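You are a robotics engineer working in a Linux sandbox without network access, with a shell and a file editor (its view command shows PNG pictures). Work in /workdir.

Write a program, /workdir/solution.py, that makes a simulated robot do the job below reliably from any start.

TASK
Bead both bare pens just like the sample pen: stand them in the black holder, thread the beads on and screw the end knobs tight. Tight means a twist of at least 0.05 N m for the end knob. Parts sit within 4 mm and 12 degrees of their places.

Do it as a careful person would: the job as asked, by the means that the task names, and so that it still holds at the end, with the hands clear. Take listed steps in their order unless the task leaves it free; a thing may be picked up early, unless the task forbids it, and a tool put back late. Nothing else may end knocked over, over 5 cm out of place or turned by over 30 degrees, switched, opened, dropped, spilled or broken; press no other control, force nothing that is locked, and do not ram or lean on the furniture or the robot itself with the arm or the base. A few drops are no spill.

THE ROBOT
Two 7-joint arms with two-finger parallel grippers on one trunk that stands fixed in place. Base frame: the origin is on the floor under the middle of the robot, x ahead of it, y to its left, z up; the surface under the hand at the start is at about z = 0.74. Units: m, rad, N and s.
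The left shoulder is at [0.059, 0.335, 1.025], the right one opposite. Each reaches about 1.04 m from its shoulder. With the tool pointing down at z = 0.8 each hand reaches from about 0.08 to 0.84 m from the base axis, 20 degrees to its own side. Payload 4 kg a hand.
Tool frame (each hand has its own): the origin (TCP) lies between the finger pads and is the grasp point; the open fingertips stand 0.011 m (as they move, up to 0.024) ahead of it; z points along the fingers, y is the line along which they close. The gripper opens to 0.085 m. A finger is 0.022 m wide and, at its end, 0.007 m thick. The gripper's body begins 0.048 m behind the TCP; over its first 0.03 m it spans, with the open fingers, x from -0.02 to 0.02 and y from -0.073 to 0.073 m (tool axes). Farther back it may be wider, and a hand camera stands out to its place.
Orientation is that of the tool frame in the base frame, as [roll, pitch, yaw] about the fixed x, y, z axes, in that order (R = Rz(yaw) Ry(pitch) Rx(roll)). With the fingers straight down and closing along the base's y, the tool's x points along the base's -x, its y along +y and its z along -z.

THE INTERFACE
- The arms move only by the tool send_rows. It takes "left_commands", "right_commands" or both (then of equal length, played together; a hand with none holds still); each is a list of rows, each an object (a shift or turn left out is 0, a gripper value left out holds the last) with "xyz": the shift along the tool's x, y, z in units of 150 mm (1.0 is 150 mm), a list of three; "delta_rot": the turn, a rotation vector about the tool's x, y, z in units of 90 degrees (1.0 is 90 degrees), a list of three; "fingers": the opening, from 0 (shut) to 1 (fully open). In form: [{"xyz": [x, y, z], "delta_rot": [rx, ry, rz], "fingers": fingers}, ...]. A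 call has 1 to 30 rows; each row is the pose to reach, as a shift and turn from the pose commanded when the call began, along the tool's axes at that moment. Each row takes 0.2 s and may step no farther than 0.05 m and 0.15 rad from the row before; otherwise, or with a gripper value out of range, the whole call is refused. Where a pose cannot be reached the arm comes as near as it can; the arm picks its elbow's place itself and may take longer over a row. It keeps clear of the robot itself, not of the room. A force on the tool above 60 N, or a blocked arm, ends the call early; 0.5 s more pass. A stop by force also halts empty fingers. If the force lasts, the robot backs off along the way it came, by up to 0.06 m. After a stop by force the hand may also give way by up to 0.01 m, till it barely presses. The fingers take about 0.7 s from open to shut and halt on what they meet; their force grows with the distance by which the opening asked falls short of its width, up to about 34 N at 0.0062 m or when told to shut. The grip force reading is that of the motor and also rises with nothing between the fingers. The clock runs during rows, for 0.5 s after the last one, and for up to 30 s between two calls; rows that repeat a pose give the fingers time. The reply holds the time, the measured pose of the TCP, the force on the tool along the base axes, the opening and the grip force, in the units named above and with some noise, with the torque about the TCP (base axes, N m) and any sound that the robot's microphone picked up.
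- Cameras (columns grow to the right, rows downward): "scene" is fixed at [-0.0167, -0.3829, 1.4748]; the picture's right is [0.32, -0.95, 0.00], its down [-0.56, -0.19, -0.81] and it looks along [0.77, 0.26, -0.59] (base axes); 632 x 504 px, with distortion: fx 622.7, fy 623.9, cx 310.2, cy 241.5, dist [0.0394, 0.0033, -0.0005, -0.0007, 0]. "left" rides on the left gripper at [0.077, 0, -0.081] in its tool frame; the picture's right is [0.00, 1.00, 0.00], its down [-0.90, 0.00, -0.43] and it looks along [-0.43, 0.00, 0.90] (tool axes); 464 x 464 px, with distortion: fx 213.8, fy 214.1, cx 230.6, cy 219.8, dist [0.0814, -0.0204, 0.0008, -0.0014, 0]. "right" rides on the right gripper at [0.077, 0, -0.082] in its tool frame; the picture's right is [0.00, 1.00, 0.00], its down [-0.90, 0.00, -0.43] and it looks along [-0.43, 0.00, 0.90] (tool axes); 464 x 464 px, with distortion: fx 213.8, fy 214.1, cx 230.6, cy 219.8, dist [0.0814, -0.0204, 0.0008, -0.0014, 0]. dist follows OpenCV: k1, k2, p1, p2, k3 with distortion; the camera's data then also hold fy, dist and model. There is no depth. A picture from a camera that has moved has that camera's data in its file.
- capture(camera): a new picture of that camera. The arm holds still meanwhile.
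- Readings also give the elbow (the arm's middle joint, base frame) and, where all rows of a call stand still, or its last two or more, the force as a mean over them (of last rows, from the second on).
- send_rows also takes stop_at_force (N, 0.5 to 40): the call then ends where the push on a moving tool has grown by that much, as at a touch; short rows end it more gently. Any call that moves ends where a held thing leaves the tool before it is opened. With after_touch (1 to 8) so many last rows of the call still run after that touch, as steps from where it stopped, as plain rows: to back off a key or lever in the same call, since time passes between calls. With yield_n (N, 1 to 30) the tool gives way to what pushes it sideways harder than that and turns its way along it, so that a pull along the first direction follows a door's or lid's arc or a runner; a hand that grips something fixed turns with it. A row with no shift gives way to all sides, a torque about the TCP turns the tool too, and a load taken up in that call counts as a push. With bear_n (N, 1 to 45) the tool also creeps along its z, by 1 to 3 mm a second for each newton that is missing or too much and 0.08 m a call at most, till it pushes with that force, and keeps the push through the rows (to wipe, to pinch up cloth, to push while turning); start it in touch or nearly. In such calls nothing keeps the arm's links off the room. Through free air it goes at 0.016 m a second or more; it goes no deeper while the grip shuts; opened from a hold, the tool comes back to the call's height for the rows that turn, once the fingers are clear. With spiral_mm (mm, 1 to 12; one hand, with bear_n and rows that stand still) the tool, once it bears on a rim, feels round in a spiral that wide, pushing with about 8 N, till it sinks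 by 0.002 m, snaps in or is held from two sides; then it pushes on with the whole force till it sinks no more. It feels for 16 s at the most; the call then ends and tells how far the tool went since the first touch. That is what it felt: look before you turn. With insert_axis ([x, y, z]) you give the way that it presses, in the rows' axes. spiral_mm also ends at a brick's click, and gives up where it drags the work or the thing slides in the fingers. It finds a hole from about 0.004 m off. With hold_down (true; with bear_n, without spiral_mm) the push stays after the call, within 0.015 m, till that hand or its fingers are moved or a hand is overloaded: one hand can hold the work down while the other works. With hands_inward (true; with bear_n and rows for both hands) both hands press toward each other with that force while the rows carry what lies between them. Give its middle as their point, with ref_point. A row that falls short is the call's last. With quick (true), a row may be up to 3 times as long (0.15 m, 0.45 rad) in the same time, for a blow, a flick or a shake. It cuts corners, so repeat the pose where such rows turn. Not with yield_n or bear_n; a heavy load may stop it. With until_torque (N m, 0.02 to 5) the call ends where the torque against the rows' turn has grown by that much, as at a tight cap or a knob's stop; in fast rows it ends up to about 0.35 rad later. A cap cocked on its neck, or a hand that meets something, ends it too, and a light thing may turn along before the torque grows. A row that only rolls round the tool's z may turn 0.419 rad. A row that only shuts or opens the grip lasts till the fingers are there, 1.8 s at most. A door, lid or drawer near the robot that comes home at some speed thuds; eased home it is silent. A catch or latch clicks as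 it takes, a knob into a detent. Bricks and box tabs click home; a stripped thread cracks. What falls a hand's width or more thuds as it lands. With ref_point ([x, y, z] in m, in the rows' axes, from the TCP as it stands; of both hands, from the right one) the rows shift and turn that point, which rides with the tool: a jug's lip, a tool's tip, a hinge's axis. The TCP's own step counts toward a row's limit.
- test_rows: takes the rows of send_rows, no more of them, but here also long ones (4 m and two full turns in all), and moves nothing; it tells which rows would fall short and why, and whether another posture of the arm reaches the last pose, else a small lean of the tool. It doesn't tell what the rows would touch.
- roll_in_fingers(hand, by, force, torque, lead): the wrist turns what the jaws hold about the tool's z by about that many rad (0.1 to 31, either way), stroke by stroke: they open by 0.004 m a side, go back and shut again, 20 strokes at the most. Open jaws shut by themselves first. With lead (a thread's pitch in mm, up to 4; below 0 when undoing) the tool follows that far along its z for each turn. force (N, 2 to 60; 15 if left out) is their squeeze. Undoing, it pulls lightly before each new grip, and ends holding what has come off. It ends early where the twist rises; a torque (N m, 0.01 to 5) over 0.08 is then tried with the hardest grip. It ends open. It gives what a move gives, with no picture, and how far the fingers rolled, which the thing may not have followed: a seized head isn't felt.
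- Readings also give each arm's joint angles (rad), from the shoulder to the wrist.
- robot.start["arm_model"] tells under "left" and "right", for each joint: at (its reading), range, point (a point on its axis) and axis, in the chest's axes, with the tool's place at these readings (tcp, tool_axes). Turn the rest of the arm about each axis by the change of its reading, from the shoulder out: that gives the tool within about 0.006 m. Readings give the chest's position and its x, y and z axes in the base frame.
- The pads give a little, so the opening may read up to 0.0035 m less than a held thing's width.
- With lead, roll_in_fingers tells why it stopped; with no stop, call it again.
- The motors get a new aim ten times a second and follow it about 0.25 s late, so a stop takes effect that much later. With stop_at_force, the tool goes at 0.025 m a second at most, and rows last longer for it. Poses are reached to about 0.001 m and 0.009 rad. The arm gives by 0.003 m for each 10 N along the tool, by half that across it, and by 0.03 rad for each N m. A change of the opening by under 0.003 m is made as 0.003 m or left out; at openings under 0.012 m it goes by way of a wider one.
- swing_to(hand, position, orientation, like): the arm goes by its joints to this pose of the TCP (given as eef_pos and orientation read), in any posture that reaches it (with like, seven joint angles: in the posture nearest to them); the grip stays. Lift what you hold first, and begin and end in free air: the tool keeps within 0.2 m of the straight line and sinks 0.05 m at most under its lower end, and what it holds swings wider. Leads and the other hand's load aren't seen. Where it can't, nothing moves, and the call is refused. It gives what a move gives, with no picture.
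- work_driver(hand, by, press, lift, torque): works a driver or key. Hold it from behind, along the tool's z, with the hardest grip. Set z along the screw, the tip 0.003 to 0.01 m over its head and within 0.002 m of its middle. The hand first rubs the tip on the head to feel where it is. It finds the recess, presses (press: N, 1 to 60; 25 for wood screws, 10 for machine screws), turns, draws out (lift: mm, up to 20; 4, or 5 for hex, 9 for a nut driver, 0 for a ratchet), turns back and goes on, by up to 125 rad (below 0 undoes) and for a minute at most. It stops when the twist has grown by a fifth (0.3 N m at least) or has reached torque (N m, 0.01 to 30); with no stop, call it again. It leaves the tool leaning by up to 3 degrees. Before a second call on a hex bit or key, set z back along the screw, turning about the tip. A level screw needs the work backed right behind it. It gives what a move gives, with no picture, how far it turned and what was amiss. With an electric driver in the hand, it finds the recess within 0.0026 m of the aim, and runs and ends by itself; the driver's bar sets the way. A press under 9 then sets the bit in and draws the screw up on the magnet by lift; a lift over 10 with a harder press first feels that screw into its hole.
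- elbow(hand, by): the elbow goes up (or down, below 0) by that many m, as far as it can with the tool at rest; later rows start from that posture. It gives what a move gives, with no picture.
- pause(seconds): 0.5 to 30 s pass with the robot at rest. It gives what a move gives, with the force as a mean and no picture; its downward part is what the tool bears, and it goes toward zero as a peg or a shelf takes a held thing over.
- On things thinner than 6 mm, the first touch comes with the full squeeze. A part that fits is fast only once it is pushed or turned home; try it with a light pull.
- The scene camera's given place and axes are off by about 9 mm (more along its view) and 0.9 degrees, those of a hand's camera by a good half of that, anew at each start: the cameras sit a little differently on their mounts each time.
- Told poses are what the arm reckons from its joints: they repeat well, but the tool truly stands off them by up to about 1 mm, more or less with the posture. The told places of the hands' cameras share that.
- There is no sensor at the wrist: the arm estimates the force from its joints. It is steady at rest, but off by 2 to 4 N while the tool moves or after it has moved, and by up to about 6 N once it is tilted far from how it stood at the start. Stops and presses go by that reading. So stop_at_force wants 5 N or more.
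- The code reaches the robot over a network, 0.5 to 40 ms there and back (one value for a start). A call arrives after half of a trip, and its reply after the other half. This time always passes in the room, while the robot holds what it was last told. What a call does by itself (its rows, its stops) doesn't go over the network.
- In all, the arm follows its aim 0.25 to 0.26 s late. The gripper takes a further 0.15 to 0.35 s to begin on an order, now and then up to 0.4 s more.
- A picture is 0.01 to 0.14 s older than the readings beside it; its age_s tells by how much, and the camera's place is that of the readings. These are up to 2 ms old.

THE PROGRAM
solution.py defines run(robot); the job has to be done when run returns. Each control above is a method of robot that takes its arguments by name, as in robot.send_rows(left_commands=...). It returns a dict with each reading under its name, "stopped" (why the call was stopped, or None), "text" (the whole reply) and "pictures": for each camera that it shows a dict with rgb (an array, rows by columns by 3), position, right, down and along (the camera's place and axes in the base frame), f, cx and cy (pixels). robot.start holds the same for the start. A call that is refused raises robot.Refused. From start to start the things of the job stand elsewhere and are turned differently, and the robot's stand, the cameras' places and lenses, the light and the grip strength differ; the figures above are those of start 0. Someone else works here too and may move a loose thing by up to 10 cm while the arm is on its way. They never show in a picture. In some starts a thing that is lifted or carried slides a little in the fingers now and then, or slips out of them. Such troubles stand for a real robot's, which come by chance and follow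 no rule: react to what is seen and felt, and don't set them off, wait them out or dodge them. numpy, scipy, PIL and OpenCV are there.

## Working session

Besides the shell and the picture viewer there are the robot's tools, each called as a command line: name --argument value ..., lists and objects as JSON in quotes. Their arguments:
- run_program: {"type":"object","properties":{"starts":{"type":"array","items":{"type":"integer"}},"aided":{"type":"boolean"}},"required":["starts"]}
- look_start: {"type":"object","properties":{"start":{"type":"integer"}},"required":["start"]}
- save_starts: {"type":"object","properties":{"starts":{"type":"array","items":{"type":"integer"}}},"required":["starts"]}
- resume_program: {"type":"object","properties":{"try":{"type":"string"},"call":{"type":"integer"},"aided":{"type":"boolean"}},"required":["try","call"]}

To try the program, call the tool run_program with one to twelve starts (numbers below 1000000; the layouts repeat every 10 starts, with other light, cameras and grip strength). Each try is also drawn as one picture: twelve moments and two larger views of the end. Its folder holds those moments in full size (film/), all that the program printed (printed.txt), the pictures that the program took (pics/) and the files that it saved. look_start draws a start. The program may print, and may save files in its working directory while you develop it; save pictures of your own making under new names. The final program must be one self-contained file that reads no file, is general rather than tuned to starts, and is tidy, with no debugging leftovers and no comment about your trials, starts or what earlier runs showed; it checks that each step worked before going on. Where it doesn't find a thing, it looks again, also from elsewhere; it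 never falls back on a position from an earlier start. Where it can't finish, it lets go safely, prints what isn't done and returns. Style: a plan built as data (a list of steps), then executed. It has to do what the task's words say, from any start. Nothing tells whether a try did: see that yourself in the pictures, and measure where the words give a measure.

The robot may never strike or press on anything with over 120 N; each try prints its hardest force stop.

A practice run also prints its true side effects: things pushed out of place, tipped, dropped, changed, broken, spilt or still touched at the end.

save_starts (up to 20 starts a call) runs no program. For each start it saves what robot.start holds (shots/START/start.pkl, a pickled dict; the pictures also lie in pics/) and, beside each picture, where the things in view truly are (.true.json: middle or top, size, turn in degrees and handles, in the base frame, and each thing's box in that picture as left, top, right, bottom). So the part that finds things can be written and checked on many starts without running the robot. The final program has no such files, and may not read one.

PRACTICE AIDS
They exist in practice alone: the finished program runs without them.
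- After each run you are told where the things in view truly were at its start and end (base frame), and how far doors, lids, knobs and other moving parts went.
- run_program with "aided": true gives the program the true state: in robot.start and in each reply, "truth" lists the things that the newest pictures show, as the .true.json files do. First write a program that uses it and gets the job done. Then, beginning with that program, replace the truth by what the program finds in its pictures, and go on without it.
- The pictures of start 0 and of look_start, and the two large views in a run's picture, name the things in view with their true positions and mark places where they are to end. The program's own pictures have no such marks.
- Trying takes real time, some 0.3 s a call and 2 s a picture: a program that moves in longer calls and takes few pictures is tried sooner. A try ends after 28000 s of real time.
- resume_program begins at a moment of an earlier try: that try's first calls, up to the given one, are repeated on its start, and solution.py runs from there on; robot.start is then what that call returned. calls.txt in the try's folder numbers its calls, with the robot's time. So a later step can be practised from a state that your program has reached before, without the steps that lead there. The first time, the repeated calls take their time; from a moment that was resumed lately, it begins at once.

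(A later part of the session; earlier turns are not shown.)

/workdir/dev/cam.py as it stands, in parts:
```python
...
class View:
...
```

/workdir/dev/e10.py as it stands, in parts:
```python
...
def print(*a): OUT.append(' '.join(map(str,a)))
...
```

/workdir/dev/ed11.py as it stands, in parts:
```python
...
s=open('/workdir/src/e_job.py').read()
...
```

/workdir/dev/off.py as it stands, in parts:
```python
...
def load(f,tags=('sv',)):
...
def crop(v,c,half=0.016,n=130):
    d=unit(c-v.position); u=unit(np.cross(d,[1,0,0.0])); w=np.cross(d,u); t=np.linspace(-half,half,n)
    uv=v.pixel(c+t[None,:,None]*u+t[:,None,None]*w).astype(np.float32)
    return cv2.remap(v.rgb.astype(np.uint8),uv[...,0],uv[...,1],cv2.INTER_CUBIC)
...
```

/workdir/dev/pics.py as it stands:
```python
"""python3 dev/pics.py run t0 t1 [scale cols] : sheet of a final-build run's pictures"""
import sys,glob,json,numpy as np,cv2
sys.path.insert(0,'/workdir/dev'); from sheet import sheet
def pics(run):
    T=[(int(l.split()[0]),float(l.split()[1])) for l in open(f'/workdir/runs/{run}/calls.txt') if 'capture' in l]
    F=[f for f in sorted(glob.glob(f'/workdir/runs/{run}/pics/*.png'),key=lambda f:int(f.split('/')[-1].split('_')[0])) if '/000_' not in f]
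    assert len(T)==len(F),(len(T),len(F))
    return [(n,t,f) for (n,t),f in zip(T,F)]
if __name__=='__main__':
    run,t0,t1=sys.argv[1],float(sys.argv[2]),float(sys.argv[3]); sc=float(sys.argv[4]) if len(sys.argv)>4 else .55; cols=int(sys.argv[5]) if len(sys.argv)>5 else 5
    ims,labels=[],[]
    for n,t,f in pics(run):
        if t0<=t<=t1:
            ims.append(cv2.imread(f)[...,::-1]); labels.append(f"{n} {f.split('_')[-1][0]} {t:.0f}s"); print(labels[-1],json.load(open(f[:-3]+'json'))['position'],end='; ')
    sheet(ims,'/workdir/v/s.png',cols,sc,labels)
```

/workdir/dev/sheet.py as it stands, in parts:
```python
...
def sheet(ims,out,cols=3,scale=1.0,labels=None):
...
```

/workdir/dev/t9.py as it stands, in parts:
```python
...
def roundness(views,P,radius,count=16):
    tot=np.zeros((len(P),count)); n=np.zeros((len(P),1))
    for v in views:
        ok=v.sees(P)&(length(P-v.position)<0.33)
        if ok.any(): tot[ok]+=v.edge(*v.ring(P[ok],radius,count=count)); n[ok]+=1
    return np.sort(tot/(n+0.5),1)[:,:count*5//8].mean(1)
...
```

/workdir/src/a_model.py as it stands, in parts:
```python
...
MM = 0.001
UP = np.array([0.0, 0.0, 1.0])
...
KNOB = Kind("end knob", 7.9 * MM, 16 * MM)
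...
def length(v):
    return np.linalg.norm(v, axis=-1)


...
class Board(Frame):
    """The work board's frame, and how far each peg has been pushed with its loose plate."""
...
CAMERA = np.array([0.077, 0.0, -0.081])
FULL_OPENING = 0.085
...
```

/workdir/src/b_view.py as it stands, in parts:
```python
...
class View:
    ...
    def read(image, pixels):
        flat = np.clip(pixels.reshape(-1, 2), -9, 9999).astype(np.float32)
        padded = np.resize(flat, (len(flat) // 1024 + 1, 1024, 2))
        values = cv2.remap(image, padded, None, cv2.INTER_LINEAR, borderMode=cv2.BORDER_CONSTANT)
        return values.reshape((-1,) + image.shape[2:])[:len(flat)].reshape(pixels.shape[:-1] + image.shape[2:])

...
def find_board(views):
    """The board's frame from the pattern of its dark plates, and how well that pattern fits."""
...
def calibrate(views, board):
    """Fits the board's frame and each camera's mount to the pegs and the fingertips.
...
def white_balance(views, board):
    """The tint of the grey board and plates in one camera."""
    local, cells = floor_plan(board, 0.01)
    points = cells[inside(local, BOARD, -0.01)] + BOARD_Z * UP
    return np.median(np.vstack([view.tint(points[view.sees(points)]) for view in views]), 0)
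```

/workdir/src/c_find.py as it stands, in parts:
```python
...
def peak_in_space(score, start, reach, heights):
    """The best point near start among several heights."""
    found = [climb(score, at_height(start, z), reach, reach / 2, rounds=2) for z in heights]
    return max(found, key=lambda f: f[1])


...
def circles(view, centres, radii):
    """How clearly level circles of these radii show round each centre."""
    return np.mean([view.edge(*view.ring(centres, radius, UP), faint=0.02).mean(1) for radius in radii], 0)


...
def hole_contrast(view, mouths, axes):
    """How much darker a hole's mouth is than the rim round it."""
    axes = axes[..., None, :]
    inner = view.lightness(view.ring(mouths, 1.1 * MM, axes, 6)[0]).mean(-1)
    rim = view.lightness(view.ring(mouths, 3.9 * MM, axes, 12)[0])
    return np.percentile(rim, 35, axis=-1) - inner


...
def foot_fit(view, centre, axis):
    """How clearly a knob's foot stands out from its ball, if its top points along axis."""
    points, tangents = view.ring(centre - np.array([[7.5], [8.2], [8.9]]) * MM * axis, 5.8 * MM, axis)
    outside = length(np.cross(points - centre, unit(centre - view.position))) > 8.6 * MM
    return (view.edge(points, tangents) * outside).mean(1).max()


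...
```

```bash
cd /workdir && ls runs/033_start45 && cat runs/033_start45/pics/$(ls runs/033_start45/pics | grep json | sed -n 20p) && sed -n 610,626p runs/033_start45/calls.txt | cut -c1-250 && python3 -c "
import pickle
C=pickle.load(open('runs/033_start45/calls.pkl','rb')); print(type(C),len(C)); print(str(C[613] if isinstance(C,list) else list(C.keys()))[:1500])
"; cat src/d_arm.py; sed -n 140,235p src/b_view.py
```

```text
calls.txt
film
film.png
pics
printed.txt
solution.py
{"position": [0.5397, -0.2309, 0.958], "right": [-0.0043, -1.0, -0.0035], "down": [-0.9867, 0.0049, -0.1627], "along": [0.1628, 0.0028, -0.9867], "f": 213.8, "cx": 230.6, "cy": 219.8, "fy": 214.1, "dist": [0.0814, -0.0204, 0.0008, -0.0014, 0], "model": "radial", "age_s": 0.049}610 967.1 s send_rows
611 967.1 s capture
612 969.3 s send_rows
613 981.0 s send_rows
614 981.0 s capture
615 986.3 s send_rows
616 986.3 s capture
617 990.1 s send_rows
618 990.1 s capture
619 993.7 s send_rows
620 993.7 s capture
621 998.4 s send_rows
622 998.4 s capture
623 1002.0 s send_rows
624 1002.0 s capture
625 1002.7 s send_rows
626 1003.6 s send_rows

# ---------------------------------------------------------------- moving the arms

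ROW_SHIFT, ROW_TURN, CARRYING_SHIFT = 0.04, 0.125, 0.02
TRAVEL_MARGIN, ELBOW_MARGIN = 0.018, 0.06


def raised(pose, height):
    return pose[0] + height * UP, pose[1]


def placed(points, pose):
    """Points given in tool axes, in the base frame."""
    return np.asarray(points) @ pose[1].T + pose[0]


def pose_with(point, place, axes):
    """The pose that has this point of the tool at that place."""
    return place - axes @ point, axes


def line(start, goal, step=ROW_SHIFT, pivot=np.zeros(3)):
    """Poses after start up to goal, along which the pivot goes straight."""
    a, b, swing = placed(pivot, start), placed(pivot, goal), rotvec(start[1].T @ goal[1])
    count = int(max(length(b - a) / step, length(goal[0] - start[0]) / ROW_SHIFT, length(swing) / ROW_TURN)) + 1
    return [pose_with(pivot, a + t * (b - a), start[1] @ rotation(t * swing)) for t in np.arange(1, count + 1) / count]


class Link:
    """The robot and its newest readings."""

    def __init__(self, robot):
        self.robot, self.readings = robot, dict(robot.start)

    def call(self, control, **arguments):
        try:
            reply = getattr(self.robot, control)(**arguments)
        except self.robot.Refused as refusal:
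            raise Trouble(f"{control} was refused: {refusal}")
        self.readings.update(reply)
        return reply


class Arm:
    def __init__(self, link, name, side):
        self.link, self.name, self.side = link, name, side
        self.mount, self.white = np.zeros(6), np.zeros(2)
        self.load, self.put_back = np.zeros((0, 3)), None
        self.wall, self.lag = 0.45, np.zeros(3)

    def reading(self, name):
        return np.array(self.link.readings[f"{self.name}_{name}"])

    @property
    def pose(self):
        return self.reading("eef_pos"), Rotation.from_euler("xyz", self.reading("orientation")).as_matrix()

    @property
    def width(self):
        return float(self.reading("width"))

    @property
    def joints(self):
        return np.degrees(self.reading("joint angles"))

    def bearing_from(self, point):
        return bearing(SHOULDER * [1, self.side, 1] - point)

    def look(self):
        picture = self.link.call("capture", camera=self.name)["pictures"][self.name]
        return View(picture, self.pose, self.width, self.mount, self.white)

    def beyond_wall(self, pose):
        return placed(hand_solids(FULL_OPENING).reshape(-1, 3), pose)[:, 1].max() + 0.01 - self.wall

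    def strain(self, *poses):
        strain = max(posture(*pose, self.side, self.wall - ELBOW_MARGIN)[0] for pose in poses)
        return strain if strain < 2.5 and max(map(self.beyond_wall, poses)) < 0 else np.inf

    def rows_clear_of_wall(self, poses):
        """How many of these poses the arm can go through at once; the elbow is raised where it nears the wall."""
        if self.side < 0:
            return len(poses)
        for raise_first in (False, True):
            if raise_first:
                self.link.call("elbow", hand=self.name, by=0.3)
            spare = self.wall - ELBOW_MARGIN - follow(self.joints, [self.pose] + poses, self.side)[0]
            count = int(np.argmax(np.r_[spare, -1] < 0))
            if count:
                return min(count, 8 + int(np.argmax(np.r_[spare[8:], -1] < 0.04)))
        count = int(np.argmax(np.r_[spare, -1] < -0.02))
        if not count:
            raise OutOfReach(f"the {self.name} elbow would meet the wall")
        return min(count, 3)

    def send(self, poses, widths=None, **options):
        """Plays poses, with an opening for each or for all; tells whether a force ended it."""
        widths = widths if isinstance(widths, list) else [widths] * len(poses)
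        position, axes = self.pose[0] + self.lag, self.pose[1]
        self.lag, short = np.zeros(3), length(poses[-1][0] - position) < 0.03
        while poses:
            count, rows = self.rows_clear_of_wall(poses[:30]), []
            for pose, width in zip(poses[:count], widths):
                rows.append({"xyz": list((pose[0] - position) @ axes / 0.15),
                             "delta_rot": list(rotvec(axes.T @ pose[1]) / (np.pi / 2))})
                if width is not None:
                    rows[-1]["fingers"] = min(width / FULL_OPENING, 1.0)
            stopped = self.link.call("send_rows", **{f"{self.name}_commands": rows}, **options)["stopped"]
            if stopped and options and "force" in stopped:
                return True
            if stopped:
                raise Trouble(f"the {self.name} arm stopped: {stopped}")
            (position, axes), poses, widths = pose, poses[count:], widths[count:]
        if short:  # Most of what a short move misses by is play in the joints, which the next move should not chase.
            self.lag = 0.6 * (position - self.pose[0])
        return False

    def grip(self, width):
        self.send([(self.pose[0] + self.lag, self.pose[1])], width)
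        return self.width

    def release(self, width):
        self.load, self.put_back = np.zeros((0, 3)), None
        self.grip(width)

    def move(self, goal, step=ROW_SHIFT, pivot=np.zeros(3), rest=0):
        self.send(line(self.pose, goal, step, pivot) + [goal] * rest)

    def feel(self, goal, step=5 * MM, force=7):
        """Goes straight toward goal till it touches something; tells whether it did."""
        return self.send(line(self.pose, goal, step), stop_at_force=force) or length(self.pose[0] - goal[0]) > 2.5 * MM

    def settle(self, goal, pivot, tolerance=0.6 * MM):
        for _ in range(2):
            if length(placed(pivot, self.pose) - placed(pivot, goal)) < tolerance:
                break
            self.move(goal, rest=1)

    def joint_way(self, postures, goal):
        """Poses from here to goal as the joints would go through these postures, but never under the straight line."""
        start = self.pose
        marks = np.r_[0, np.cumsum(np.abs(np.diff(postures, axis=0)).sum(1) + 1e-6)]
        shares = np.linspace(0, 1, int(marks[-1] / 4) + 3)
        joints = np.stack([np.interp(shares * marks[-1], marks, angles) for angles in np.transpose(postures)], 1)
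        model = [linkage(q, self.side)[1] for q in joints]
        shift, swing = start[0] - model[0][0], rotvec(model[0][1].T @ start[1])
        way = [start]
        for t, (position, axes) in zip(shares, model):
            pose = position + (1 - t) * shift, axes @ rotation((1 - t) * swing)
            pose[0][2] = max(pose[0][2], start[0][2] + t * (goal[0][2] - start[0][2]))
            if length(pose[0] - way[-1][0]) > 0.7 * ROW_SHIFT or length(rotvec(way[-1][1].T @ pose[1])) > 0.7 * ROW_TURN:
                way.append(pose)
        return way + [goal]

    def ways_to(self, goal):
        """Ways to goal: straight, by the joints, and by the joints with the wrist kept bent while the forearm rolls.

        On the straight way a load is kept low as far as it can be, so that it would not fall far.
        """
        way = [self.pose] + line(self.pose, goal)
        if len(self.load) and goal[0][2] > way[0][0][2] + 0.02:
            way = [(at_height(position, way[0][0][2]), axes) for position, axes in way] + [goal]
        yield way
        first, last = self.joints, posture(*goal, self.side, self.wall - ELBOW_MARGIN)[1]
        if last is not None:
            yield self.joint_way([first, last], goal)
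            for bend in (55, -55):
                yield self.joint_way([first] + [np.r_[q[:5], bend, q[6]] for q in (first, last)] + [last], goal)

    def over_obstacles(self, way, obstacles, skin):
        """The way kept off the wall and lifted over the obstacles: the poses that rise straight up, and the rest."""
        way = way[:1] + [(pose[0] - [0, max(self.beyond_wall(pose), 0) * min(index / 3, 1), 0], pose[1])
                         for index, pose in enumerate(way[1:-1], 1)] + way[-1:]
        heights = []
        for pose in way:
            sideways, upward = gaps(placed(skin, pose), obstacles)
            heights.append(pose[0][2] + max(0, TRAVEL_MARGIN - upward[sideways < TRAVEL_MARGIN].min()))
        lifted = np.array([h > pose[0][2] for h, pose in zip(heights, way)])
        heights = np.maximum(heights, ndimage.maximum_filter1d(heights * lifted, 3))
        heights = np.minimum(np.maximum.accumulate(heights), np.maximum.accumulate(heights[::-1])[::-1])
        high = [(at_height(position, z), axes) for (position, axes), z in zip(way, heights)]
        rise = line(way[0], high[0], 0.025) + [high[0]] if high[0][0][2] > way[0][0][2] + MM else []
        cruise = [pose for a, b in zip(high, high[1:]) for pose in line(a, b, CARRYING_SHIFT if len(self.load) else ROW_SHIFT)]
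        descent = [high[-1]] * 2 + line(high[-1], way[-1], 0.025) if high[-1][0][2] > way[-1][0][2] + MM else []
        return rise, cruise + descent + [way[-1]] * 2

    def route(self, goal, obstacles, width=None):
        """The effort and the two legs of the way to goal that leaves the arm most at ease."""
        widths = {round(self.width, 3), round(width or self.width, 3)}
        skin = np.vstack([cloud[::3] for w in widths for cloud in hand_points(w)] + [self.load])
        best = (np.inf, None)
        for way in self.ways_to(goal):
            rise, rest = self.over_obstacles(way, obstacles, skin)
            elbow, strain = follow(self.joints, [self.pose] + rise + rest, self.side)
            cramped = max(elbow.max() - self.wall + ELBOW_MARGIN, 0) / 0.025
            effort = strain[-1] + strain.max() / 2 + cramped
            detour = len(rest) / 80 + 5 * np.mean([pose[0][2] for pose in rest]) if len(self.load) else len(rest) / 40
            best = min(best, (effort + detour, (rise, rest)), key=lambda option: option[0])
            if effort < 0.55:
                break
        return best

    def travel(self, goal, obstacles, width=None):
        """Goes to goal over the obstacles, leaving and arriving straight up and down where it is tight."""
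        _, (rise, rest) = self.route(goal, obstacles, width)
        self.send(rise + rest, [None] * len(rise) + [width] * len(rest))
        if length(self.pose[0] - goal[0]) > 5 * MM or length(rotvec(self.pose[1].T @ goal[1])) > 0.05:
            raise OutOfReach(f"the {self.name} arm fell short of its goal")
        centre = centre + [circle[0], circle[1], 0]
    contrast = np.median(profile[:, 4] / (profile[:, -2] + 1))
    if np.std(misfit) < 0.4 * MM and abs(circle[2] - PEG_RADIUS) < 0.6 * MM and contrast > 1.6:
        return centre
    return None


def sight_pegs(view, board, reach):
    """(index, place) of the bare pegs in a view; they may lie up to reach from where board puts them."""
    sightings, pegs = [], peg_tops(board)
    steep = unit(view.position - pegs)[:, 2] > 0.7
    for plate in PEGS_BY_PLATE:
        plate = [i for i in plate if steep[i] and view.sees(view.ring(pegs[i], 0.012, UP)[0]).all()]
        if len(plate) < 3:
            continue

        def contrast(centres):
            pale, dark = (view.lightness(view.ring(centres, r, UP, 8)[0]) for r in (4 * MM, 9 * MM))
            return (pale - dark).mean(-1)

        shift, _ = climb(lambda shifts: contrast(shifts[:, None] + pegs[plate]).mean(1), np.zeros(3), reach, 1.5 * MM, rounds=2)
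        found = [(i, fit_peg(view, climb(contrast, pegs[i] + shift, reach / 4, MM, rounds=1)[0])) for i in plate]
        sightings += [(i, centre) for i, centre in found if centre is not None]
    return sightings


def track_pegs(views, board):
    """Where a peg plate has been pushed, moves its pegs to where they show."""
    pegs, sightings = peg_tops(board), [sighting for view in views for sighting in sight_pegs(view, board, 24 * MM)]
    for plate in PEGS_BY_PLATE:
        pairs = np.float32([(pegs[i, :2], place[:2]) for i, place in sightings if i in plate]) / MM
        if len(pairs) >= 6 and np.median(length(pairs[:, 1] - pairs[:, 0])) > 1.5:
            motion, agreeing = cv2.estimateAffinePartial2D(pairs[:, 0].copy(), pairs[:, 1].copy(), ransacReprojThreshold=1.5)
            if motion is not None and agreeing.mean() > 0.6 and abs(length(motion[:, 0]) - 1) < 0.03:
                board.pushed[plate, :2] += pegs[plate, :2] @ motion[:, :2].T + motion[:, 2] * MM - pegs[plate, :2]


def sight_fingers(views):
    """(point, pixel) of both fully open fingertips, the point being as in the first view."""
    lightest = np.percentile([view.rgb.mean(2) for view in views], 75, axis=0).astype(np.float32)
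    view, sightings = views[0], []
    position, axes = view.pose
    for side in (-1, 1):
        outline = np.array([np.linspace(a, b, 6) for a, b in FINGER_OUTLINE]) * [1, side, 1] * MM @ axes.T + position
        pixels = view.pixel(outline)
        normals = unit(pixels[:, -1:] - pixels[:, :1])[..., ::-1] * [1, -1]
        normals *= np.sign(np.sum((pixels[:, :1] - pixels.mean((0, 1))) * normals, -1, keepdims=True))

        def contrast(shifts):
            moved = pixels + shifts[:, None, None, :2]
            return (View.read(lightest, moved + normals) - View.read(lightest, moved - normals)).mean((1, 2))

        shift, _ = climb(contrast, np.zeros(3), 30, 1)
        middle = outline.mean((0, 1))
        sightings.append((middle, view.pixel(middle) + shift[:2]))
    return sightings


def calibrate(views, board):
    """Fits the board's frame and each camera's mount to the pegs and the fingertips.

    views holds a list for each hand, taken with the fingers fully open.
    """
    mounts = np.zeros((len(views), 6))
    for reach in (18 * MM, 12 * MM, 3 * MM):
        pegs_seen = [[[(index, view.pixel(place)) for index, place in sight_pegs(view, board, reach)] for view in group]
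                     for group in views]
        fingers_seen = [sight_fingers(group) for group in views]

        def misfit(x):
            pegs = peg_tops(Board(x[:2] * MM, x[2])) + x[3] * MM * UP
            errors = [x[3:4] / 2]
            for group, seen, fingers, mount in zip(views, pegs_seen, fingers_seen, x[4:].reshape(-1, 6) * MM):
                for view, sightings in zip(group, seen):
                    view.remount(mount)
                    if sightings:
                        indices, pixels = zip(*sightings)
                        errors.append(0.5 * (view.pixel(pegs[list(indices)]) - pixels).ravel())
                errors += [4 * (group[0].pixel(point) - pixel) for point, pixel in fingers]
            return np.concatenate(errors)

        start = np.r_[board.origin[:2] / MM, board.yaw, 0, mounts.ravel() / MM]
        fit = optimize.least_squares(misfit, start, loss="soft_l1", f_scale=0.4)
        error = np.median(np.abs(misfit(fit.x)))
        board, mounts = Board(np.r_[fit.x[:2] * MM, 0], fit.x[2]), fit.x[4:].reshape(-1, 6) * MM
    if error > 0.6 or min(sum(map(len, group)) for group in pegs_seen) < 12:
        raise Trouble("the cameras cannot be calibrated on the pegs")
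    return board, mounts


def white_balance(views, board):
    """The tint of the grey board and plates in one camera."""
    local, cells = floor_plan(board, 0.01)
    points = cells[inside(local, BOARD, -0.01)] + BOARD_Z * UP
    return np.median(np.vstack([view.tint(points[view.sees(points)]) for view in views]), 0)
Traceback (most recent call last):
  File "<string>", line 3, in <module>
    C=pickle.load(open('runs/033_start45/calls.pkl','rb')); print(type(C),len(C)); print(str(C[613] if isinstance(C,list) else list(C.keys()))[:1500])
                  ~~~~^^^^^^^^^^^^^^^^^^^^^^^^^^^^^^^^^^^
FileNotFoundError: [Errno 2] No such file or directory: 'runs/033_start45/calls.pkl'
```

```bash
cd /workdir && grep -n "CAMERA\b" src/a_model.py | head; cat > dev/fin.py <<'E'
"""views of a final-build run (pics/ + calls.txt)"""
exec(open('/workdir/dev/off.py').read())
from pics import pics
CAMAX=np.array([[0,1,0],[-np.cos(np.radians(25.4)),0,-np.sin(np.radians(25.4))],[-np.sin(np.radians(25.4)),0,np.cos(np.radians(25.4))]]).T
def fview(f,width=FULL_OPENING,mount=np.zeros(6),white=np.zeros(2)):
    p=json.load(open(f[:-3]+'json')); p['rgb']=cv2.imread(f)[...,::-1]
    u,_,vt=np.linalg.svd(np.array([p['right'],p['down'],p['along']]).T); axes=u@vt@CAMAX.T
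    v=View(p,(np.array(p['position'])-axes@CAMERA,axes),width,mount,white); v.hand=f.split('_')[-1][:-4]; return v
def calib(run):
    import os
    cf=f'/workdir/runs/{run}/cal.pkl'
    if not os.path.exists(cf):
        P=pics(run); V=[[fview(P[0][2])],[fview(P[1][2])]]; i=2
        for k,h in enumerate(('left','right')):
            while P[i][2].endswith(h+'.png') and len(V[k])<10: V[k].append(fview(P[i][2])); i+=1
        b,fit=find_board([V[0][0],V[1][0]]); b,m=calibrate(V,b); w=[white_balance(g,b) for g in V]
        pickle.dump((b.origin,b.yaw,m,w),open(cf,'wb'))
    o,yaw,m,w=pickle.load(open(cf,'rb')); return Board(o,yaw),m,w
def cview(run,f,width=FULL_OPENING):
    b,m,w=calib(run); k=int(f.endswith('right.png')); return fview(f,width,m[k],w[k])
E
cat > dev/t1.py <<'E'
exec(open('/workdir/dev/fin.py').read())
run='033_start45'; P=pics(run); b,m,w=calib(run)
V=[cview(run,f) for n,t,f in P if 614<=n<=622]
c,fit=peak_in_space(lambda c: roundness(V,c,KNOB.radius),np.array([.634,-.008,.756]),9*MM,[.754,.756,.758]); print(c,fit)
sheet([crop(v,c,0.016,250) for v in V],'/workdir/v/s.png',5,1,['']*5)
for a in (UP,-UP): print([round(foot_fit(v,c,a),2) for v in V])
E
python3 dev/t1.py
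```

```text
196:CAMERA = np.array([0.077, 0.0, -0.081])
[ 0.631 -0.009  0.758] 0.2808913344362301
[np.float64(0.0), np.float64(0.23), np.float64(0.08), np.float64(0.19), np.float64(0.27)]
[np.float64(0.0), np.float64(0.12), np.float64(0.08), np.float64(0.08), np.float64(0.29)]
```

View /workdir/v/s.png

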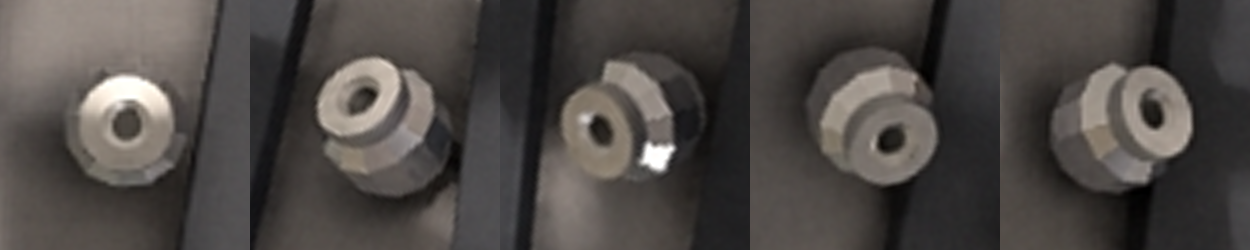

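```bash
cd /workdir && cat > dev/t2.py <<'E'
exec(open('/workdir/dev/fin.py').read())
S=[]
for s in range(40,50):
    run=f'033_start{s}'; P=pics(run); pos=[np.array(json.load(open(f[:-3]+'json'))['position']) for n,t,f in P]
    i=20
    while i<len(P)-3:
        ok=False
        for far in (1,1.25,1.6):
            tg=pos[i]-0.125*far*UP
            if not .742<tg[2]<.77: continue
            idx=[i]
            for j in range(i+1,min(i+5,len(P))):
                d=pos[j]-tg; e=np.degrees(np.arcsin(d[2]/length(d)))
                if 43<e<60 and min(abs(length(d)-.125*k) for k in (1,1.25,1.6))<.008: idx.append(j)
                else: break
            if len(idx)>=3: ok=True; break
        if not ok: i+=1; continue
        V=[cview(run,P[j][2]) for j in idx]
        c,fit=peak_in_space(lambda c: roundness(V,c,KNOB.radius),tg,9*MM,[tg[2]])
        S.append((run,[P[j][2] for j in idx],c)); print(len(S)-1,run,P[i][0],len(idx),c,round(fit,2),flush=True); i=idx[-1]+1
pickle.dump(S,open('/workdir/dev/exam033.pkl','wb'))
ims=[];lab=[]
for k,(run,F,c) in enumerate(S):
    for f in F[:2]: ims.append(crop(cview(run,f),c,0.015,110)); lab.append(str(k))
sheet(ims,'/workdir/v/s.png',14,1,lab)
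E
time python3 dev/t2.py
```

```text
0 033_start40 416 5 [ 0.686 -0.14   0.761] 0.23
1 033_start40 614 5 [0.546 0.083 0.749] 0.27
2 033_start41 249 5 [ 0.514 -0.014  0.748] 0.16
3 033_start41 490 5 [0.549 0.084 0.749] 0.22
4 033_start41 662 3 [ 0.824 -0.244  0.758] 0.12
5 033_start42 257 5 [0.62  0.101 0.762] 0.2
6 033_start42 387 5 [0.693 0.019 0.757] 0.16
7 033_start42 596 5 [0.538 0.211 0.749] 0.24
8 033_start42 747 4 [ 0.771 -0.205  0.756] 0.2
9 033_start43 173 5 [0.658 0.177 0.761] 0.22
10 033_start43 445 5 [ 0.664 -0.084  0.755] 0.23
11 033_start43 594 5 [0.506 0.078 0.749] 0.18
12 033_start43 617 5 [0.623 0.179 0.762] 0.25
13 033_start44 462 5 [ 0.684 -0.078  0.755] 0.15
14 033_start44 534 5 [0.661 0.122 0.763] 0.14
15 033_start44 674 4 [ 0.73  -0.129  0.756] 0.17
16 033_start44 731 5 [0.601 0.089 0.761] 0.56
17 033_start44 803 5 [0.544 0.19  0.75 ] 0.27
18 033_start44 973 4 [ 0.773 -0.191  0.755] 0.14
19 033_start45 208 5 [0.622 0.114 0.761] 0.23
20 033_start45 402 4 [ 0.49  -0.288  0.748] 0.15
21 033_start45 457 5 [ 0.605 -0.328  0.76 ] 0.58
22 033_start45 503 5 [ 0.602 -0.302  0.76 ] 0.15
23 033_start45 555 5 [0.549 0.077 0.749] 0.22
24 033_start45 614 5 [ 0.631 -0.01   0.754] 0.29
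25 033_start45 743 5 [ 0.63  -0.01   0.755] 0.27
26 033_start45 875 5 [ 0.631 -0.01   0.754] 0.3
27 033_start45 1002 5 [ 0.631 -0.008  0.756] 0.26
28 033_start45 1128 5 [ 0.632 -0.008  0.756] 0.22
29 033_start45 1254 5 [ 0.632 -0.008  0.757] 0.23
30 033_start45 1387 5 [ 0.633 -0.008  0.756] 0.23
31 033_start46 475 5 [ 0.634 -0.163  0.76 ] 0.6
32 033_start46 544 5 [0.534 0.132 0.749] 0.21
33 033_start46 690 3 [ 0.783 -0.035  0.754] 0.16
34 033_start47 166 4 [ 0.72  -0.016  0.755] 0.14
35 033_start47 198 5 [0.638 0.075 0.761] 0.13
36 033_start47 345 5 [0.649 0.013 0.757] 0.15
37 033_start47 469 4 [0.706 0.025 0.757] 0.14
38 033_start47 662 5 [ 0.69  -0.207  0.76 ] 0.24
39 033_start47 842 5 [0.543 0.028 0.749] 0.21
40 033_start48 408 5 [ 0.702 -0.264  0.76 ] 0.19
41 033_start48 430 5 [0.628 0.078 0.763] 0.22
42 033_start48 454 5 [ 0.625 -0.098  0.761] 0.26
43 033_start48 651 5 [0.569 0.111 0.757] 0.15
44 033_start49 159 5 [0.652 0.204 0.762] 0.17
45 033_start49 489 5 [0.536 0.297 0.749] 0.2
46 033_start49 799 5 [ 0.685 -0.155  0.761] 0.19
47 033_start49 820 5 [ 0.623 -0.077  0.76 ] 0.17
48 033_start49 843 5 [ 0.616 -0.13   0.76 ] 0.12
49 033_start49 887 5 [ 0.661 -0.151  0.76 ] 0.15
50 033_start49 937 5 [ 0.648 -0.143  0.76 ] 0.13
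51 033_start49 1011 5 [ 0.661 -0.151  0.76 ] 0.17
52 033_start49 1061 5 [ 0.648 -0.14   0.76 ] 0.13
53 033_start49 1105 5 [ 0.649 -0.141  0.76 ] 0.15
real	0m33.824s
user	0m30.596s
sys	0m0.975s
```

View /workdir/v/s.png

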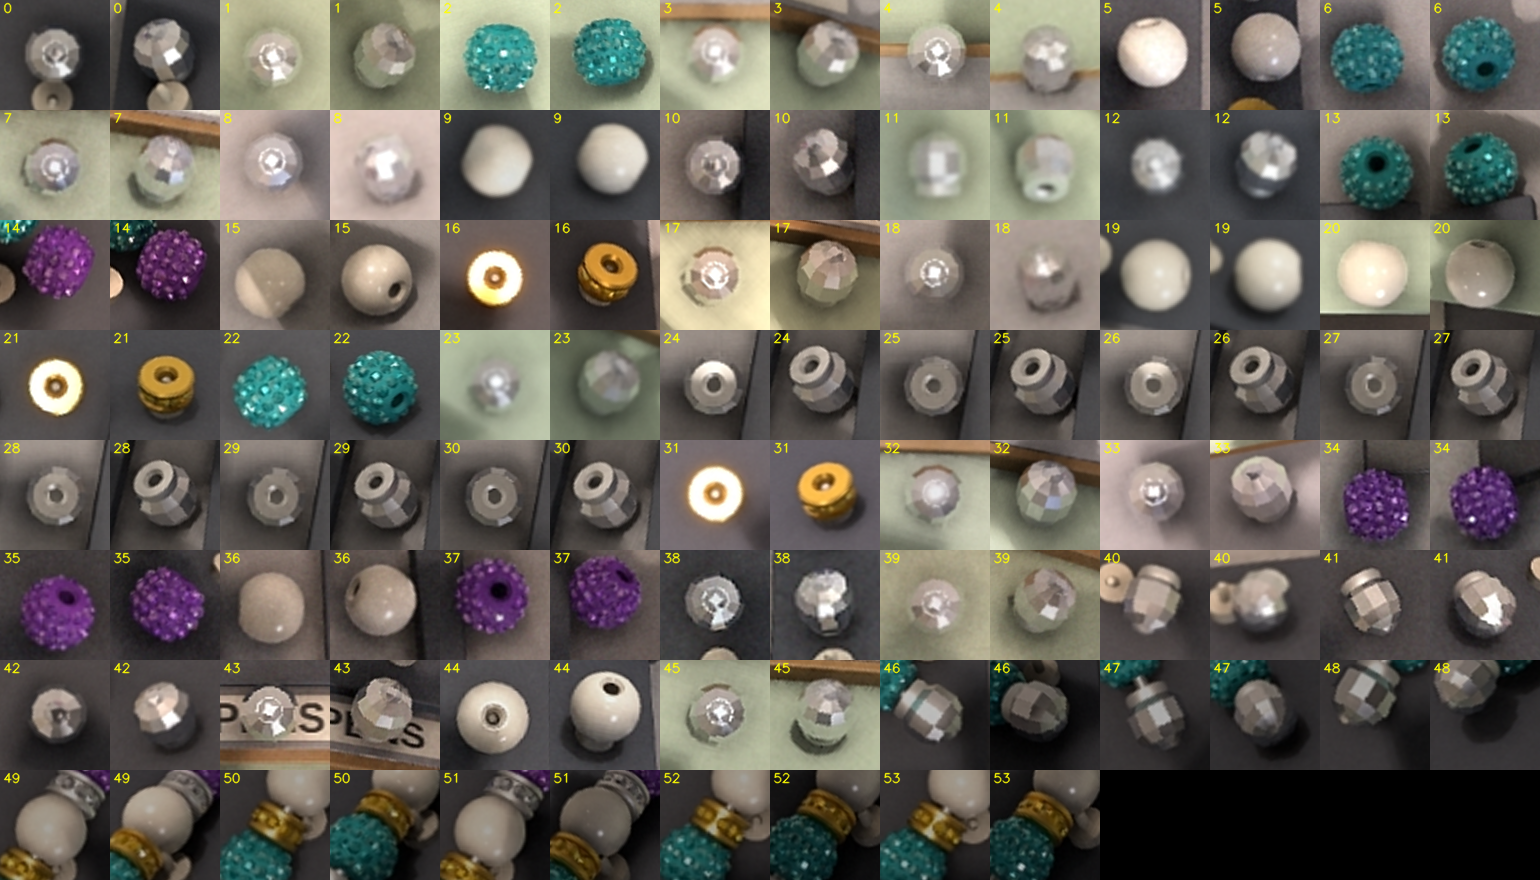

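```bash
cd /workdir && cat > dev/t3.py <<'E'
exec(open('/workdir/dev/fin.py').read())
S=pickle.load(open('/workdir/dev/exam033.pkl','rb'))
up=[0,1,3,4,7,8,10,12,17,18,23,32,33,38,39,42,43,45]; down=list(range(24,31)); ly=[11,40,41]
for k in up+down+ly:
    run,F,c=S[k]; V=[cview(run,f) for f in F]
    H=c[2]+np.arange(5,14)*MM
    a=peak_in_space(lambda m: np.median([hole_contrast(v,m,UP) for v in V],0),c,3*MM,H)
    b=peak_in_space(lambda m: np.mean([circles(v,m,[5.6*MM,2*MM]) for v in V],0),c,3*MM,H)
    d=peak_in_space(lambda m: np.mean([circles(v,m,[5.6*MM]) for v in V],0),c,3*MM,H)
    e=peak_in_space(lambda m: np.percentile([hole_contrast(v,m,UP) for v in V],30,axis=0),c,3*MM,H)
    print(k,'U' if k in up else 'D' if k in down else 'L',*[f'{x[1]:.2f} {(x[0]-c)/MM} |' for x in (a,e,b,d)])
E
time python3 dev/t3.py
```

```text
0 U 0.16 [0.5 0.  7. ] | 0.10 [0. 1. 8.] | 0.28 [1.5 0.  7. ] | 0.39 [1. 0. 7.] |
1 U 0.15 [-1.5  0.5  7. ] | 0.10 [-0.5  0.5  6. ] | 0.22 [-1.   0.5  6. ] | 0.27 [-1.  1.  7.] |
3 U 0.16 [ 1.  -0.5  6. ] | 0.13 [0.5 0.  6. ] | 0.26 [ 0.5 -0.5  6. ] | 0.32 [0.5 0.  7. ] |
4 U 0.12 [-2.5  2.5  6. ] | 0.06 [-4.  3. 11.] | 0.24 [ 1.5 -0.5  5. ] | 0.28 [ 2. -2.  5.] |
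7 U 0.20 [ 1.  3. 12.] | 0.06 [ 1.  3. 12.] | 0.27 [-0.5  0.   7. ] | 0.36 [-0.5  0.   6. ] |
8 U 0.08 [-2.5  4.5  7. ] | 0.06 [-1.  3.  8.] | 0.20 [0.5 0.  7. ] | 0.25 [1.5 0.  6. ] |
10 U 0.11 [-0.5  1.5  7. ] | 0.08 [-0.5  2.   7. ] | 0.21 [ 0.5 -0.5  7. ] | 0.33 [ 0.5 -0.5  7. ] |
12 U 0.16 [-0.5 -0.5  5. ] | 0.03 [-0.5  0.   5. ] | 0.26 [ 0.  -0.5  6. ] | 0.40 [0.5 0.  6. ] |
17 U 0.23 [-1.  -4.5  5. ] | 0.06 [ 1.  -1.5  7. ] | 0.25 [0.5 0.  6. ] | 0.35 [0.5 0.  6. ] |
18 U 0.07 [-3.  -3.5 13. ] | 0.04 [-4.5  3.   9. ] | 0.20 [ 0.5  0.5 10. ] | 0.24 [ 1. -2.  5.] |
23 U 0.17 [ 0.5 -1.   6. ] | 0.12 [ 0. -1.  6.] | 0.25 [ 0.5 -0.5  6. ] | 0.26 [ 0.  -0.5  8. ] |
32 U 0.17 [ 4.5  1.5 12. ] | 0.10 [ 3.5  4.  13. ] | 0.23 [1. 0. 6.] | 0.34 [1. 0. 6.] |
33 U 0.15 [-4.5  2.   5. ] | 0.11 [-2.5  1.  10. ] | 0.27 [1.  0.5 8. ] | 0.30 [2.5 0.  8. ] |
38 U 0.19 [-0.5  0.   5. ] | 0.05 [ 0.  -0.5  7. ] | 0.26 [1.5 0.  6. ] | 0.40 [1.5 0.  6. ] |
39 U 0.10 [0. 2. 9.] | 0.05 [-1.   1.5  7. ] | 0.23 [0.5 0.  7. ] | 0.27 [0. 0. 6.] |
42 U 0.21 [-1.5  0.5  5. ] | 0.12 [-1.  -0.5  5. ] | 0.27 [ 0.5 -0.5  7. ] | 0.40 [ 0.5 -0.5  7. ] |
43 U 0.11 [1. 0. 6.] | 0.07 [1.5 0.  6. ] | 0.23 [1.  1.5 7. ] | 0.29 [1. 1. 7.] |
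45 U 0.16 [ 1.5  3.  13. ] | 0.16 [ 0. -4.  6.] | 0.24 [ 2.  -0.5  8. ] | 0.32 [ 1.5 -0.5  7. ] |
24 D 1.03 [0.5 0.  9. ] | 0.91 [0.5 0.  9. ] | 0.61 [0.5 0.  9. ] | 0.70 [ 0.5  0.  10. ] |
25 D 0.82 [0.  0.5 8. ] | 0.78 [0. 0. 7.] | 0.58 [0. 0. 8.] | 0.65 [0.5 0.5 9. ] |
26 D 0.93 [0.5 0.  9. ] | 0.84 [0. 0. 9.] | 0.64 [0. 0. 9.] | 0.71 [ 0.  0. 10.] |
27 D 0.97 [0. 0. 7.] | 0.68 [0.  0.5 7. ] | 0.55 [0.  0.5 7. ] | 0.68 [0.  0.5 8. ] |
28 D 0.80 [0. 0. 6.] | 0.68 [0. 0. 6.] | 0.56 [0. 0. 7.] | 0.66 [0. 0. 7.] |
29 D 0.92 [-0.5 -0.5  6. ] | 0.91 [-0.5 -0.5  6. ] | 0.57 [ 0.  -0.5  7. ] | 0.68 [ 0.  -0.5  7. ] |
30 D 0.84 [-1.  0.  7.] | 0.74 [-0.5  0.   7. ] | 0.62 [-0.5  0.   7. ] | 0.67 [-0.5  0.   8. ] |
11 L 0.03 [-4.   2.5  5. ] | 0.02 [-3.5  2.5  6. ] | 0.17 [ 3. -2.  5.] | 0.23 [ 1.  -0.5  5. ] |
40 L 0.04 [ 3.5 -3.  11. ] | -0.04 [ 4.  -4.5 12. ] | 0.20 [0.5 0.  7. ] | 0.33 [ 1.  -0.5  7. ] |
41 L 0.07 [ 2.5  3.5 11. ] | 0.02 [-4.   0.5 13. ] | 0.23 [ 0. -1.  6.] | 0.32 [-0.5 -1.   5. ] |
real	0m7.809s
user	0m7.733s
sys	0m0.137s
```

```bash
cd /workdir && cat runs/033_start49/printed.txt; sed -n 488,545p runs/033_start49/calls.txt | tr '\n' ';'; grep -h "knob (" runs/0{26,27,31}_start*/notes.txt | head -20; grep -h "knob (" runs/0{26,27,31}_start*/notes.txt | wc -l;  grep -h "knob (0, 4.2)" runs/0{26,27,31}_start*/notes.txt | wc -l; grep -h "knob (" runs/0{26,27,31}_start*/notes.txt | grep -v "(0, 4.2)" | grep -v "(0, 0)"
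```

```text
The sample reads, from the collar up: purple bead, silver spacer, pearl bead, gold spacer, teal bead
thread part 2 onto pen 1: the fingers shut to 17.8 mm on what should be 14.8 mm
put the end knob on pen 2: the right arm fell short of its goal
put the end knob on pen 2: the right arm stopped: stopped in row 21 (right hand): the held thing left the tool; the commanded pose is now the measured one
put the end knob on pen 2: the end knob is no longer where it was
put the end knob on pen 2: a finger met something on its way down
put the end knob on pen 2: the end knob cannot be grasped where it lies
put the end knob on pen 2: a finger met something on its way down
put the end knob on pen 2: the end knob cannot be grasped where it lies
put the end knob on pen 2: the end knob cannot be grasped where it lies
Not done: put the end knob on pen 2; screw the end knob of pen 2 tight; look both pens over
488 722.2 s send_rows;489 722.2 s capture;490 724.6 s send_rows;491 725.5 s elbow;492 726.6 s send_rows;493 727.4 s elbow;494 728.5 s send_rows;495 728.5 s capture;496 732.1 s elbow;497 733.2 s send_rows;498 739.9 s send_rows;499 744.8 s send_rows;500 744.8 s capture;501 747.8 s send_rows;502 747.8 s capture;503 752.4 s send_rows;504 752.4 s capture;505 759.2 s send_rows;506 762.0 s send_rows;507 762.0 s capture;508 762.7 s send_rows;509 763.6 s send_rows;510 765.1 s send_rows;511 766.5 s send_rows;512 767.6 s send_rows;513 773.5 s send_rows;514 773.5 s capture;515 776.2 s send_rows;516 776.2 s capture;517 778.0 s send_rows;518 778.0 s capture;519 779.7 s send_rows;520 779.8 s capture;521 782.9 s send_rows;522 782.9 s capture;523 783.9 s send_rows;524 786.6 s send_rows;525 787.3 s send_rows;526 788.9 s send_rows;527 788.9 s capture;528 791.6 s send_rows;529 791.6 s capture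;530 793.3 s send_rows;531 793.3 s capture;532 795.1 s send_rows;533 795.1 s capture;534 798.2 s send_rows;535 798.3 s capture;536 799.4 s send_rows;537 800.3 s send_rows;538 803.4 s send_rows;539 804.9 s send_rows;540 806.0 s send_rows;541 807.2 s send_rows;542 807.2 s capture;543 810.0 s send_rows;544 810.0 s capture;545 811.6 s send_rows; 575.1 #140 knob (0, 4.2) [-1.9   4.5   8.23] [ 1.5  0.4 -1.2]
 588.3 #145 knob (0, 0) [ 0.47 -0.16  5.48] [1.5 0.5 1.3]
 954.7 #206 knob (0, 4.2) [2.82 3.36 8.47] [0.3 1.2 0.3]
 970.1 #211 knob (0, 0) [0.73 0.13 5.91] [-1.6  1.1  4.2]
 714.0 #165 knob (0, 4.2) [3.42 2.92 7.81] [-1.1  1.8  4.6]
 727.5 #170 knob (0, 0) [ 0.6  -0.4   5.17] [-1.8  0.6  8.9]
1021.7 #212 knob (0, 4.2) [-1.52  4.09  7.47] [ 0.1  1.8 -0.5]
1035.9 #217 knob (0, 0) [0.24 0.15 4.5 ] [ 1.2  0.9 -0.5]
 675.8 #153 knob (0, 4.2) [3.56 2.93 8.  ] [-1.7 -2.8  0.7]
 689.0 #158 knob (0, 0) [ 0.87 -0.05  5.5 ] [-1.7 -0.9  3.3]
1067.3 #221 knob (0, 4.2) [2.53 3.06 7.37] [-2.7 -2.6 -1.1]
1080.0 #226 knob (0, 0) [ 0.54 -0.52  4.68] [-1.7 -1.4  3.5]
 670.8 #147 knob (0, 4.2) [3.13 3.23 7.4 ] [-0.1 -2.1  1.5]
 688.1 #152 knob (0, 0) [ 0.85 -0.04  4.79] [-0.3  0.5  3.5]
1034.2 #202 knob (0, 4.2) [-1.48  2.51  7.82] [-1.5 -1.5 -2.2]
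1052.1 #207 knob (0, 0) [0.75 0.2  5.05] [-0.9 -0.4  2.3]
 927.4 #202 knob (0, 4.2) [3.64 2.09 7.54] [ 1.3 -1.8  2.3]
 943.7 #207 knob (0, 0) [ 0.88 -0.1   4.99] [ 1.  -1.2  4.4]
1743.2 #382 knob (0, 4.2) [-1.3   3.49  8.3 ] [2.6 0.9 2. ]
1760.3 #387 knob (0, 0) [-0.05  0.25  5.69] [1.6 2.4 5.6]
108
52
1119.5 #261 knob (1.3, 0) [1.48 1.04 4.9 ] [0.  1.4 3.3]
1145.7 #218 knob (1.3, 0) [1.55 0.67 5.13] [ 1.5 -0.6  4.9]
```

```bash
cd /workdir && sed -n 690,730p runs/033_start49/calls.txt | tr '\n' ';'; echo; python3 - <<'E'
import sys,json
sys.path.insert(0,'dev')
from pics import pics
for n,t,f in pics('033_start49'):
    if 690<=n<=790: print(n,t,f.split('_')[-1][0],json.load(open(f[:-3]+'json'))['position'])
E
grep -h -B14 -A2 "knob (1.3, 0)" runs/0{26,27,31}_start*/notes.txt | grep -E "knob|rod|held"
```

```text
690 1152.0 s capture;691 1155.1 s send_rows;692 1155.1 s capture;693 1156.8 s send_rows;694 1156.9 s capture;695 1159.0 s send_rows;696 1159.1 s capture;697 1161.4 s send_rows;698 1161.4 s capture;699 1163.8 s send_rows;700 1165.8 s send_rows;701 1165.8 s capture;702 1167.5 s send_rows;703 1167.5 s capture;704 1169.3 s send_rows;705 1169.3 s capture;706 1172.2 s send_rows;707 1172.2 s capture;708 1174.0 s send_rows;709 1174.0 s capture;710 1176.3 s send_rows;711 1176.3 s capture;712 1178.5 s send_rows;713 1178.6 s capture;714 1180.9 s send_rows;715 1188.4 s send_rows;716 1188.4 s capture;717 1190.1 s send_rows;718 1190.2 s capture;719 1191.9 s send_rows;720 1191.9 s capture;721 1194.1 s send_rows;722 1194.1 s capture;723 1195.9 s send_rows;724 1195.9 s capture;725 1198.1 s send_rows;726 1198.1 s capture;727 1200.3 s send_rows;728 1200.3 s capture;729 1202.7 s send_rows;730 1204.6 s send_rows;
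690 1152.0 l [0.5688, 0.1251, 0.9493]
692 1155.1 l [0.5797, 0.2158, 0.9594]
694 1156.9 l [0.6781, 0.1147, 0.9595]
696 1159.1 l [0.6601, 0.225, 0.9793]
698 1161.4 l [0.6896, 0.3952, 0.9506]
701 1165.8 r [0.5661, -0.2543, 0.9477]
703 1167.5 r [0.5675, -0.1144, 0.9478]
705 1169.3 r [0.5673, 0.0256, 0.9478]
707 1172.2 r [0.5784, -0.0647, 0.9569]
709 1174.0 r [0.6777, 0.0339, 0.9568]
711 1176.3 r [0.6572, -0.0741, 0.9778]
713 1178.6 r [0.687, -0.244, 0.9479]
716 1188.4 l [0.5699, 0.4049, 0.9485]
718 1190.2 l [0.5696, 0.2665, 0.9505]
720 1191.9 l [0.5685, 0.1246, 0.9492]
722 1194.1 l [0.579, 0.2154, 0.9599]
724 1195.9 l [0.6791, 0.1159, 0.9592]
726 1198.1 l [0.6594, 0.2241, 0.98]
728 1200.3 l [0.6913, 0.3954, 0.9491]
731 1204.6 r [0.5656, -0.2541, 0.9478]
733 1206.4 r [0.5682, -0.1152, 0.9478]
735 1208.2 r [0.5676, 0.0256, 0.9469]
737 1211.0 r [0.5779, -0.0647, 0.9584]
739 1213.0 r [0.6773, 0.0347, 0.9572]
741 1215.2 r [0.6567, -0.0747, 0.9767]
743 1217.5 r [0.6869, -0.2446, 0.948]
746 1230.8 r [0.8041, -0.0516, 0.8803]
748 1238.9 r [0.7119, -0.0878, 0.8711]
751 1250.6 l [0.8076, -0.0468, 0.8802]
753 1257.4 l [0.6909, 0.01, 0.9059]
756 1266.8 r [0.7829, -0.0715, 0.915]
769 1286.0 l [0.57, 0.4052, 0.95]
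771 1287.7 l [0.5697, 0.2654, 0.9492]
773 1289.5 l [0.5688, 0.126, 0.9489]
775 1293.8 l [0.5783, 0.2146, 0.9605]
777 1295.6 l [0.679, 0.1159, 0.959]
779 1297.8 l [0.6591, 0.2242, 0.9792]
781 1300.0 l [0.6902, 0.3952, 0.9498]
784 1304.3 r [0.5661, -0.2544, 0.9473]
786 1306.1 r [0.567, -0.1147, 0.9479]
788 1307.9 r [0.5677, 0.026, 0.9477]
790 1309.9 r [0.5775, -0.0641, 0.9573]
1050.8 #240 examined end knob [0. 0. 1.]
1050.8 #240 grasp end knob right 28 0.02 0.0238
1055.2 #241 hover end knob 0.435 [1.67 0.5  0.  ]
1069.2 #245 rod 0 0.008 0.47 [-2.89 -2.61  0.  ]
1071.0 #246 held 0.59 [-1.1   0.45  0.  ]
1077.4 #246 knob (0, 4.2) [-1.75  3.05  7.78] [-1.9  0.9 -0.5]
1084.7 #250 rod 0 0.008 0.49 [-5.06 -4.67  0.  ]
1086.5 #251 held 0.56 [-0.9   0.55  0.  ]
1090.6 #251 knob (0, 0) [ 0.87 -0.04  7.93] [-1.2  0.3 -0.8]
1097.9 #255 rod 0 0.008 0.46 [-4.89 -4.72  0.  ]
1099.7 #256 held 0.57 [-0.9  0.5  0. ]
1105.5 #256 knob (0, 0) [ 0.74 -0.08  7.82] [-3.5  0.  -0.8]
1112.8 #260 rod 0 0.008 0.46 [-4.22 -4.83  0.  ]
1114.6 #261 held 0.56 [-0.9  0.4  0. ]
1119.5 #261 knob (1.3, 0) [1.48 1.04 4.9 ] [0.  1.4 3.3]
1126.9 #264 sits end knob 0.18 0.0121
1126.9 #264 STEP screw the end knob of pen 1 tight
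1050.5 #197 examined end knob [0. 0. 1.]
1050.5 #197 grasp end knob right 20 0.01 0.0238
1054.0 #198 hover end knob 0.399 [ 0.08 -0.5   0.  ]
1076.5 #202 rod 1 0.008 0.49 [ 1.83 -4.11  0.  ]
1080.3 #203 held 0.59 [ 0.6 -1.   0. ]
1085.7 #203 knob (0, 4.2) [-1.77  3.33  8.01] [ 1.9 -1.3  3. ]
1096.8 #207 rod 1 0.008 0.47 [ 2.   -3.56  0.  ]
1100.7 #208 held 0.59 [ 0.7  -0.75  0.  ]
1104.8 #208 knob (0, 0) [0.26 0.15 7.94] [ 0.2 -2.7  2.8]
1115.9 #212 rod 1 0.008 0.47 [ 2.44 -4.39  0.  ]
1119.8 #213 held 0.59 [ 0.5 -0.8  0. ]
1125.9 #213 knob (0, 0) [ 0.8  -0.02  7.96] [ 1.  -0.6  1.1]
1137.0 #217 rod 1 0.008 0.47 [ 3.06 -0.06  0.  ]
1140.8 #218 held 0.61 [ 0.3  -0.95  0.  ]
1145.7 #218 knob (1.3, 0) [1.55 0.67 5.13] [ 1.5 -0.6  4.9]
1154.2 #221 sits end knob 0.223 0.00406
1154.2 #221 STEP screw the end knob of pen 2 tight
```

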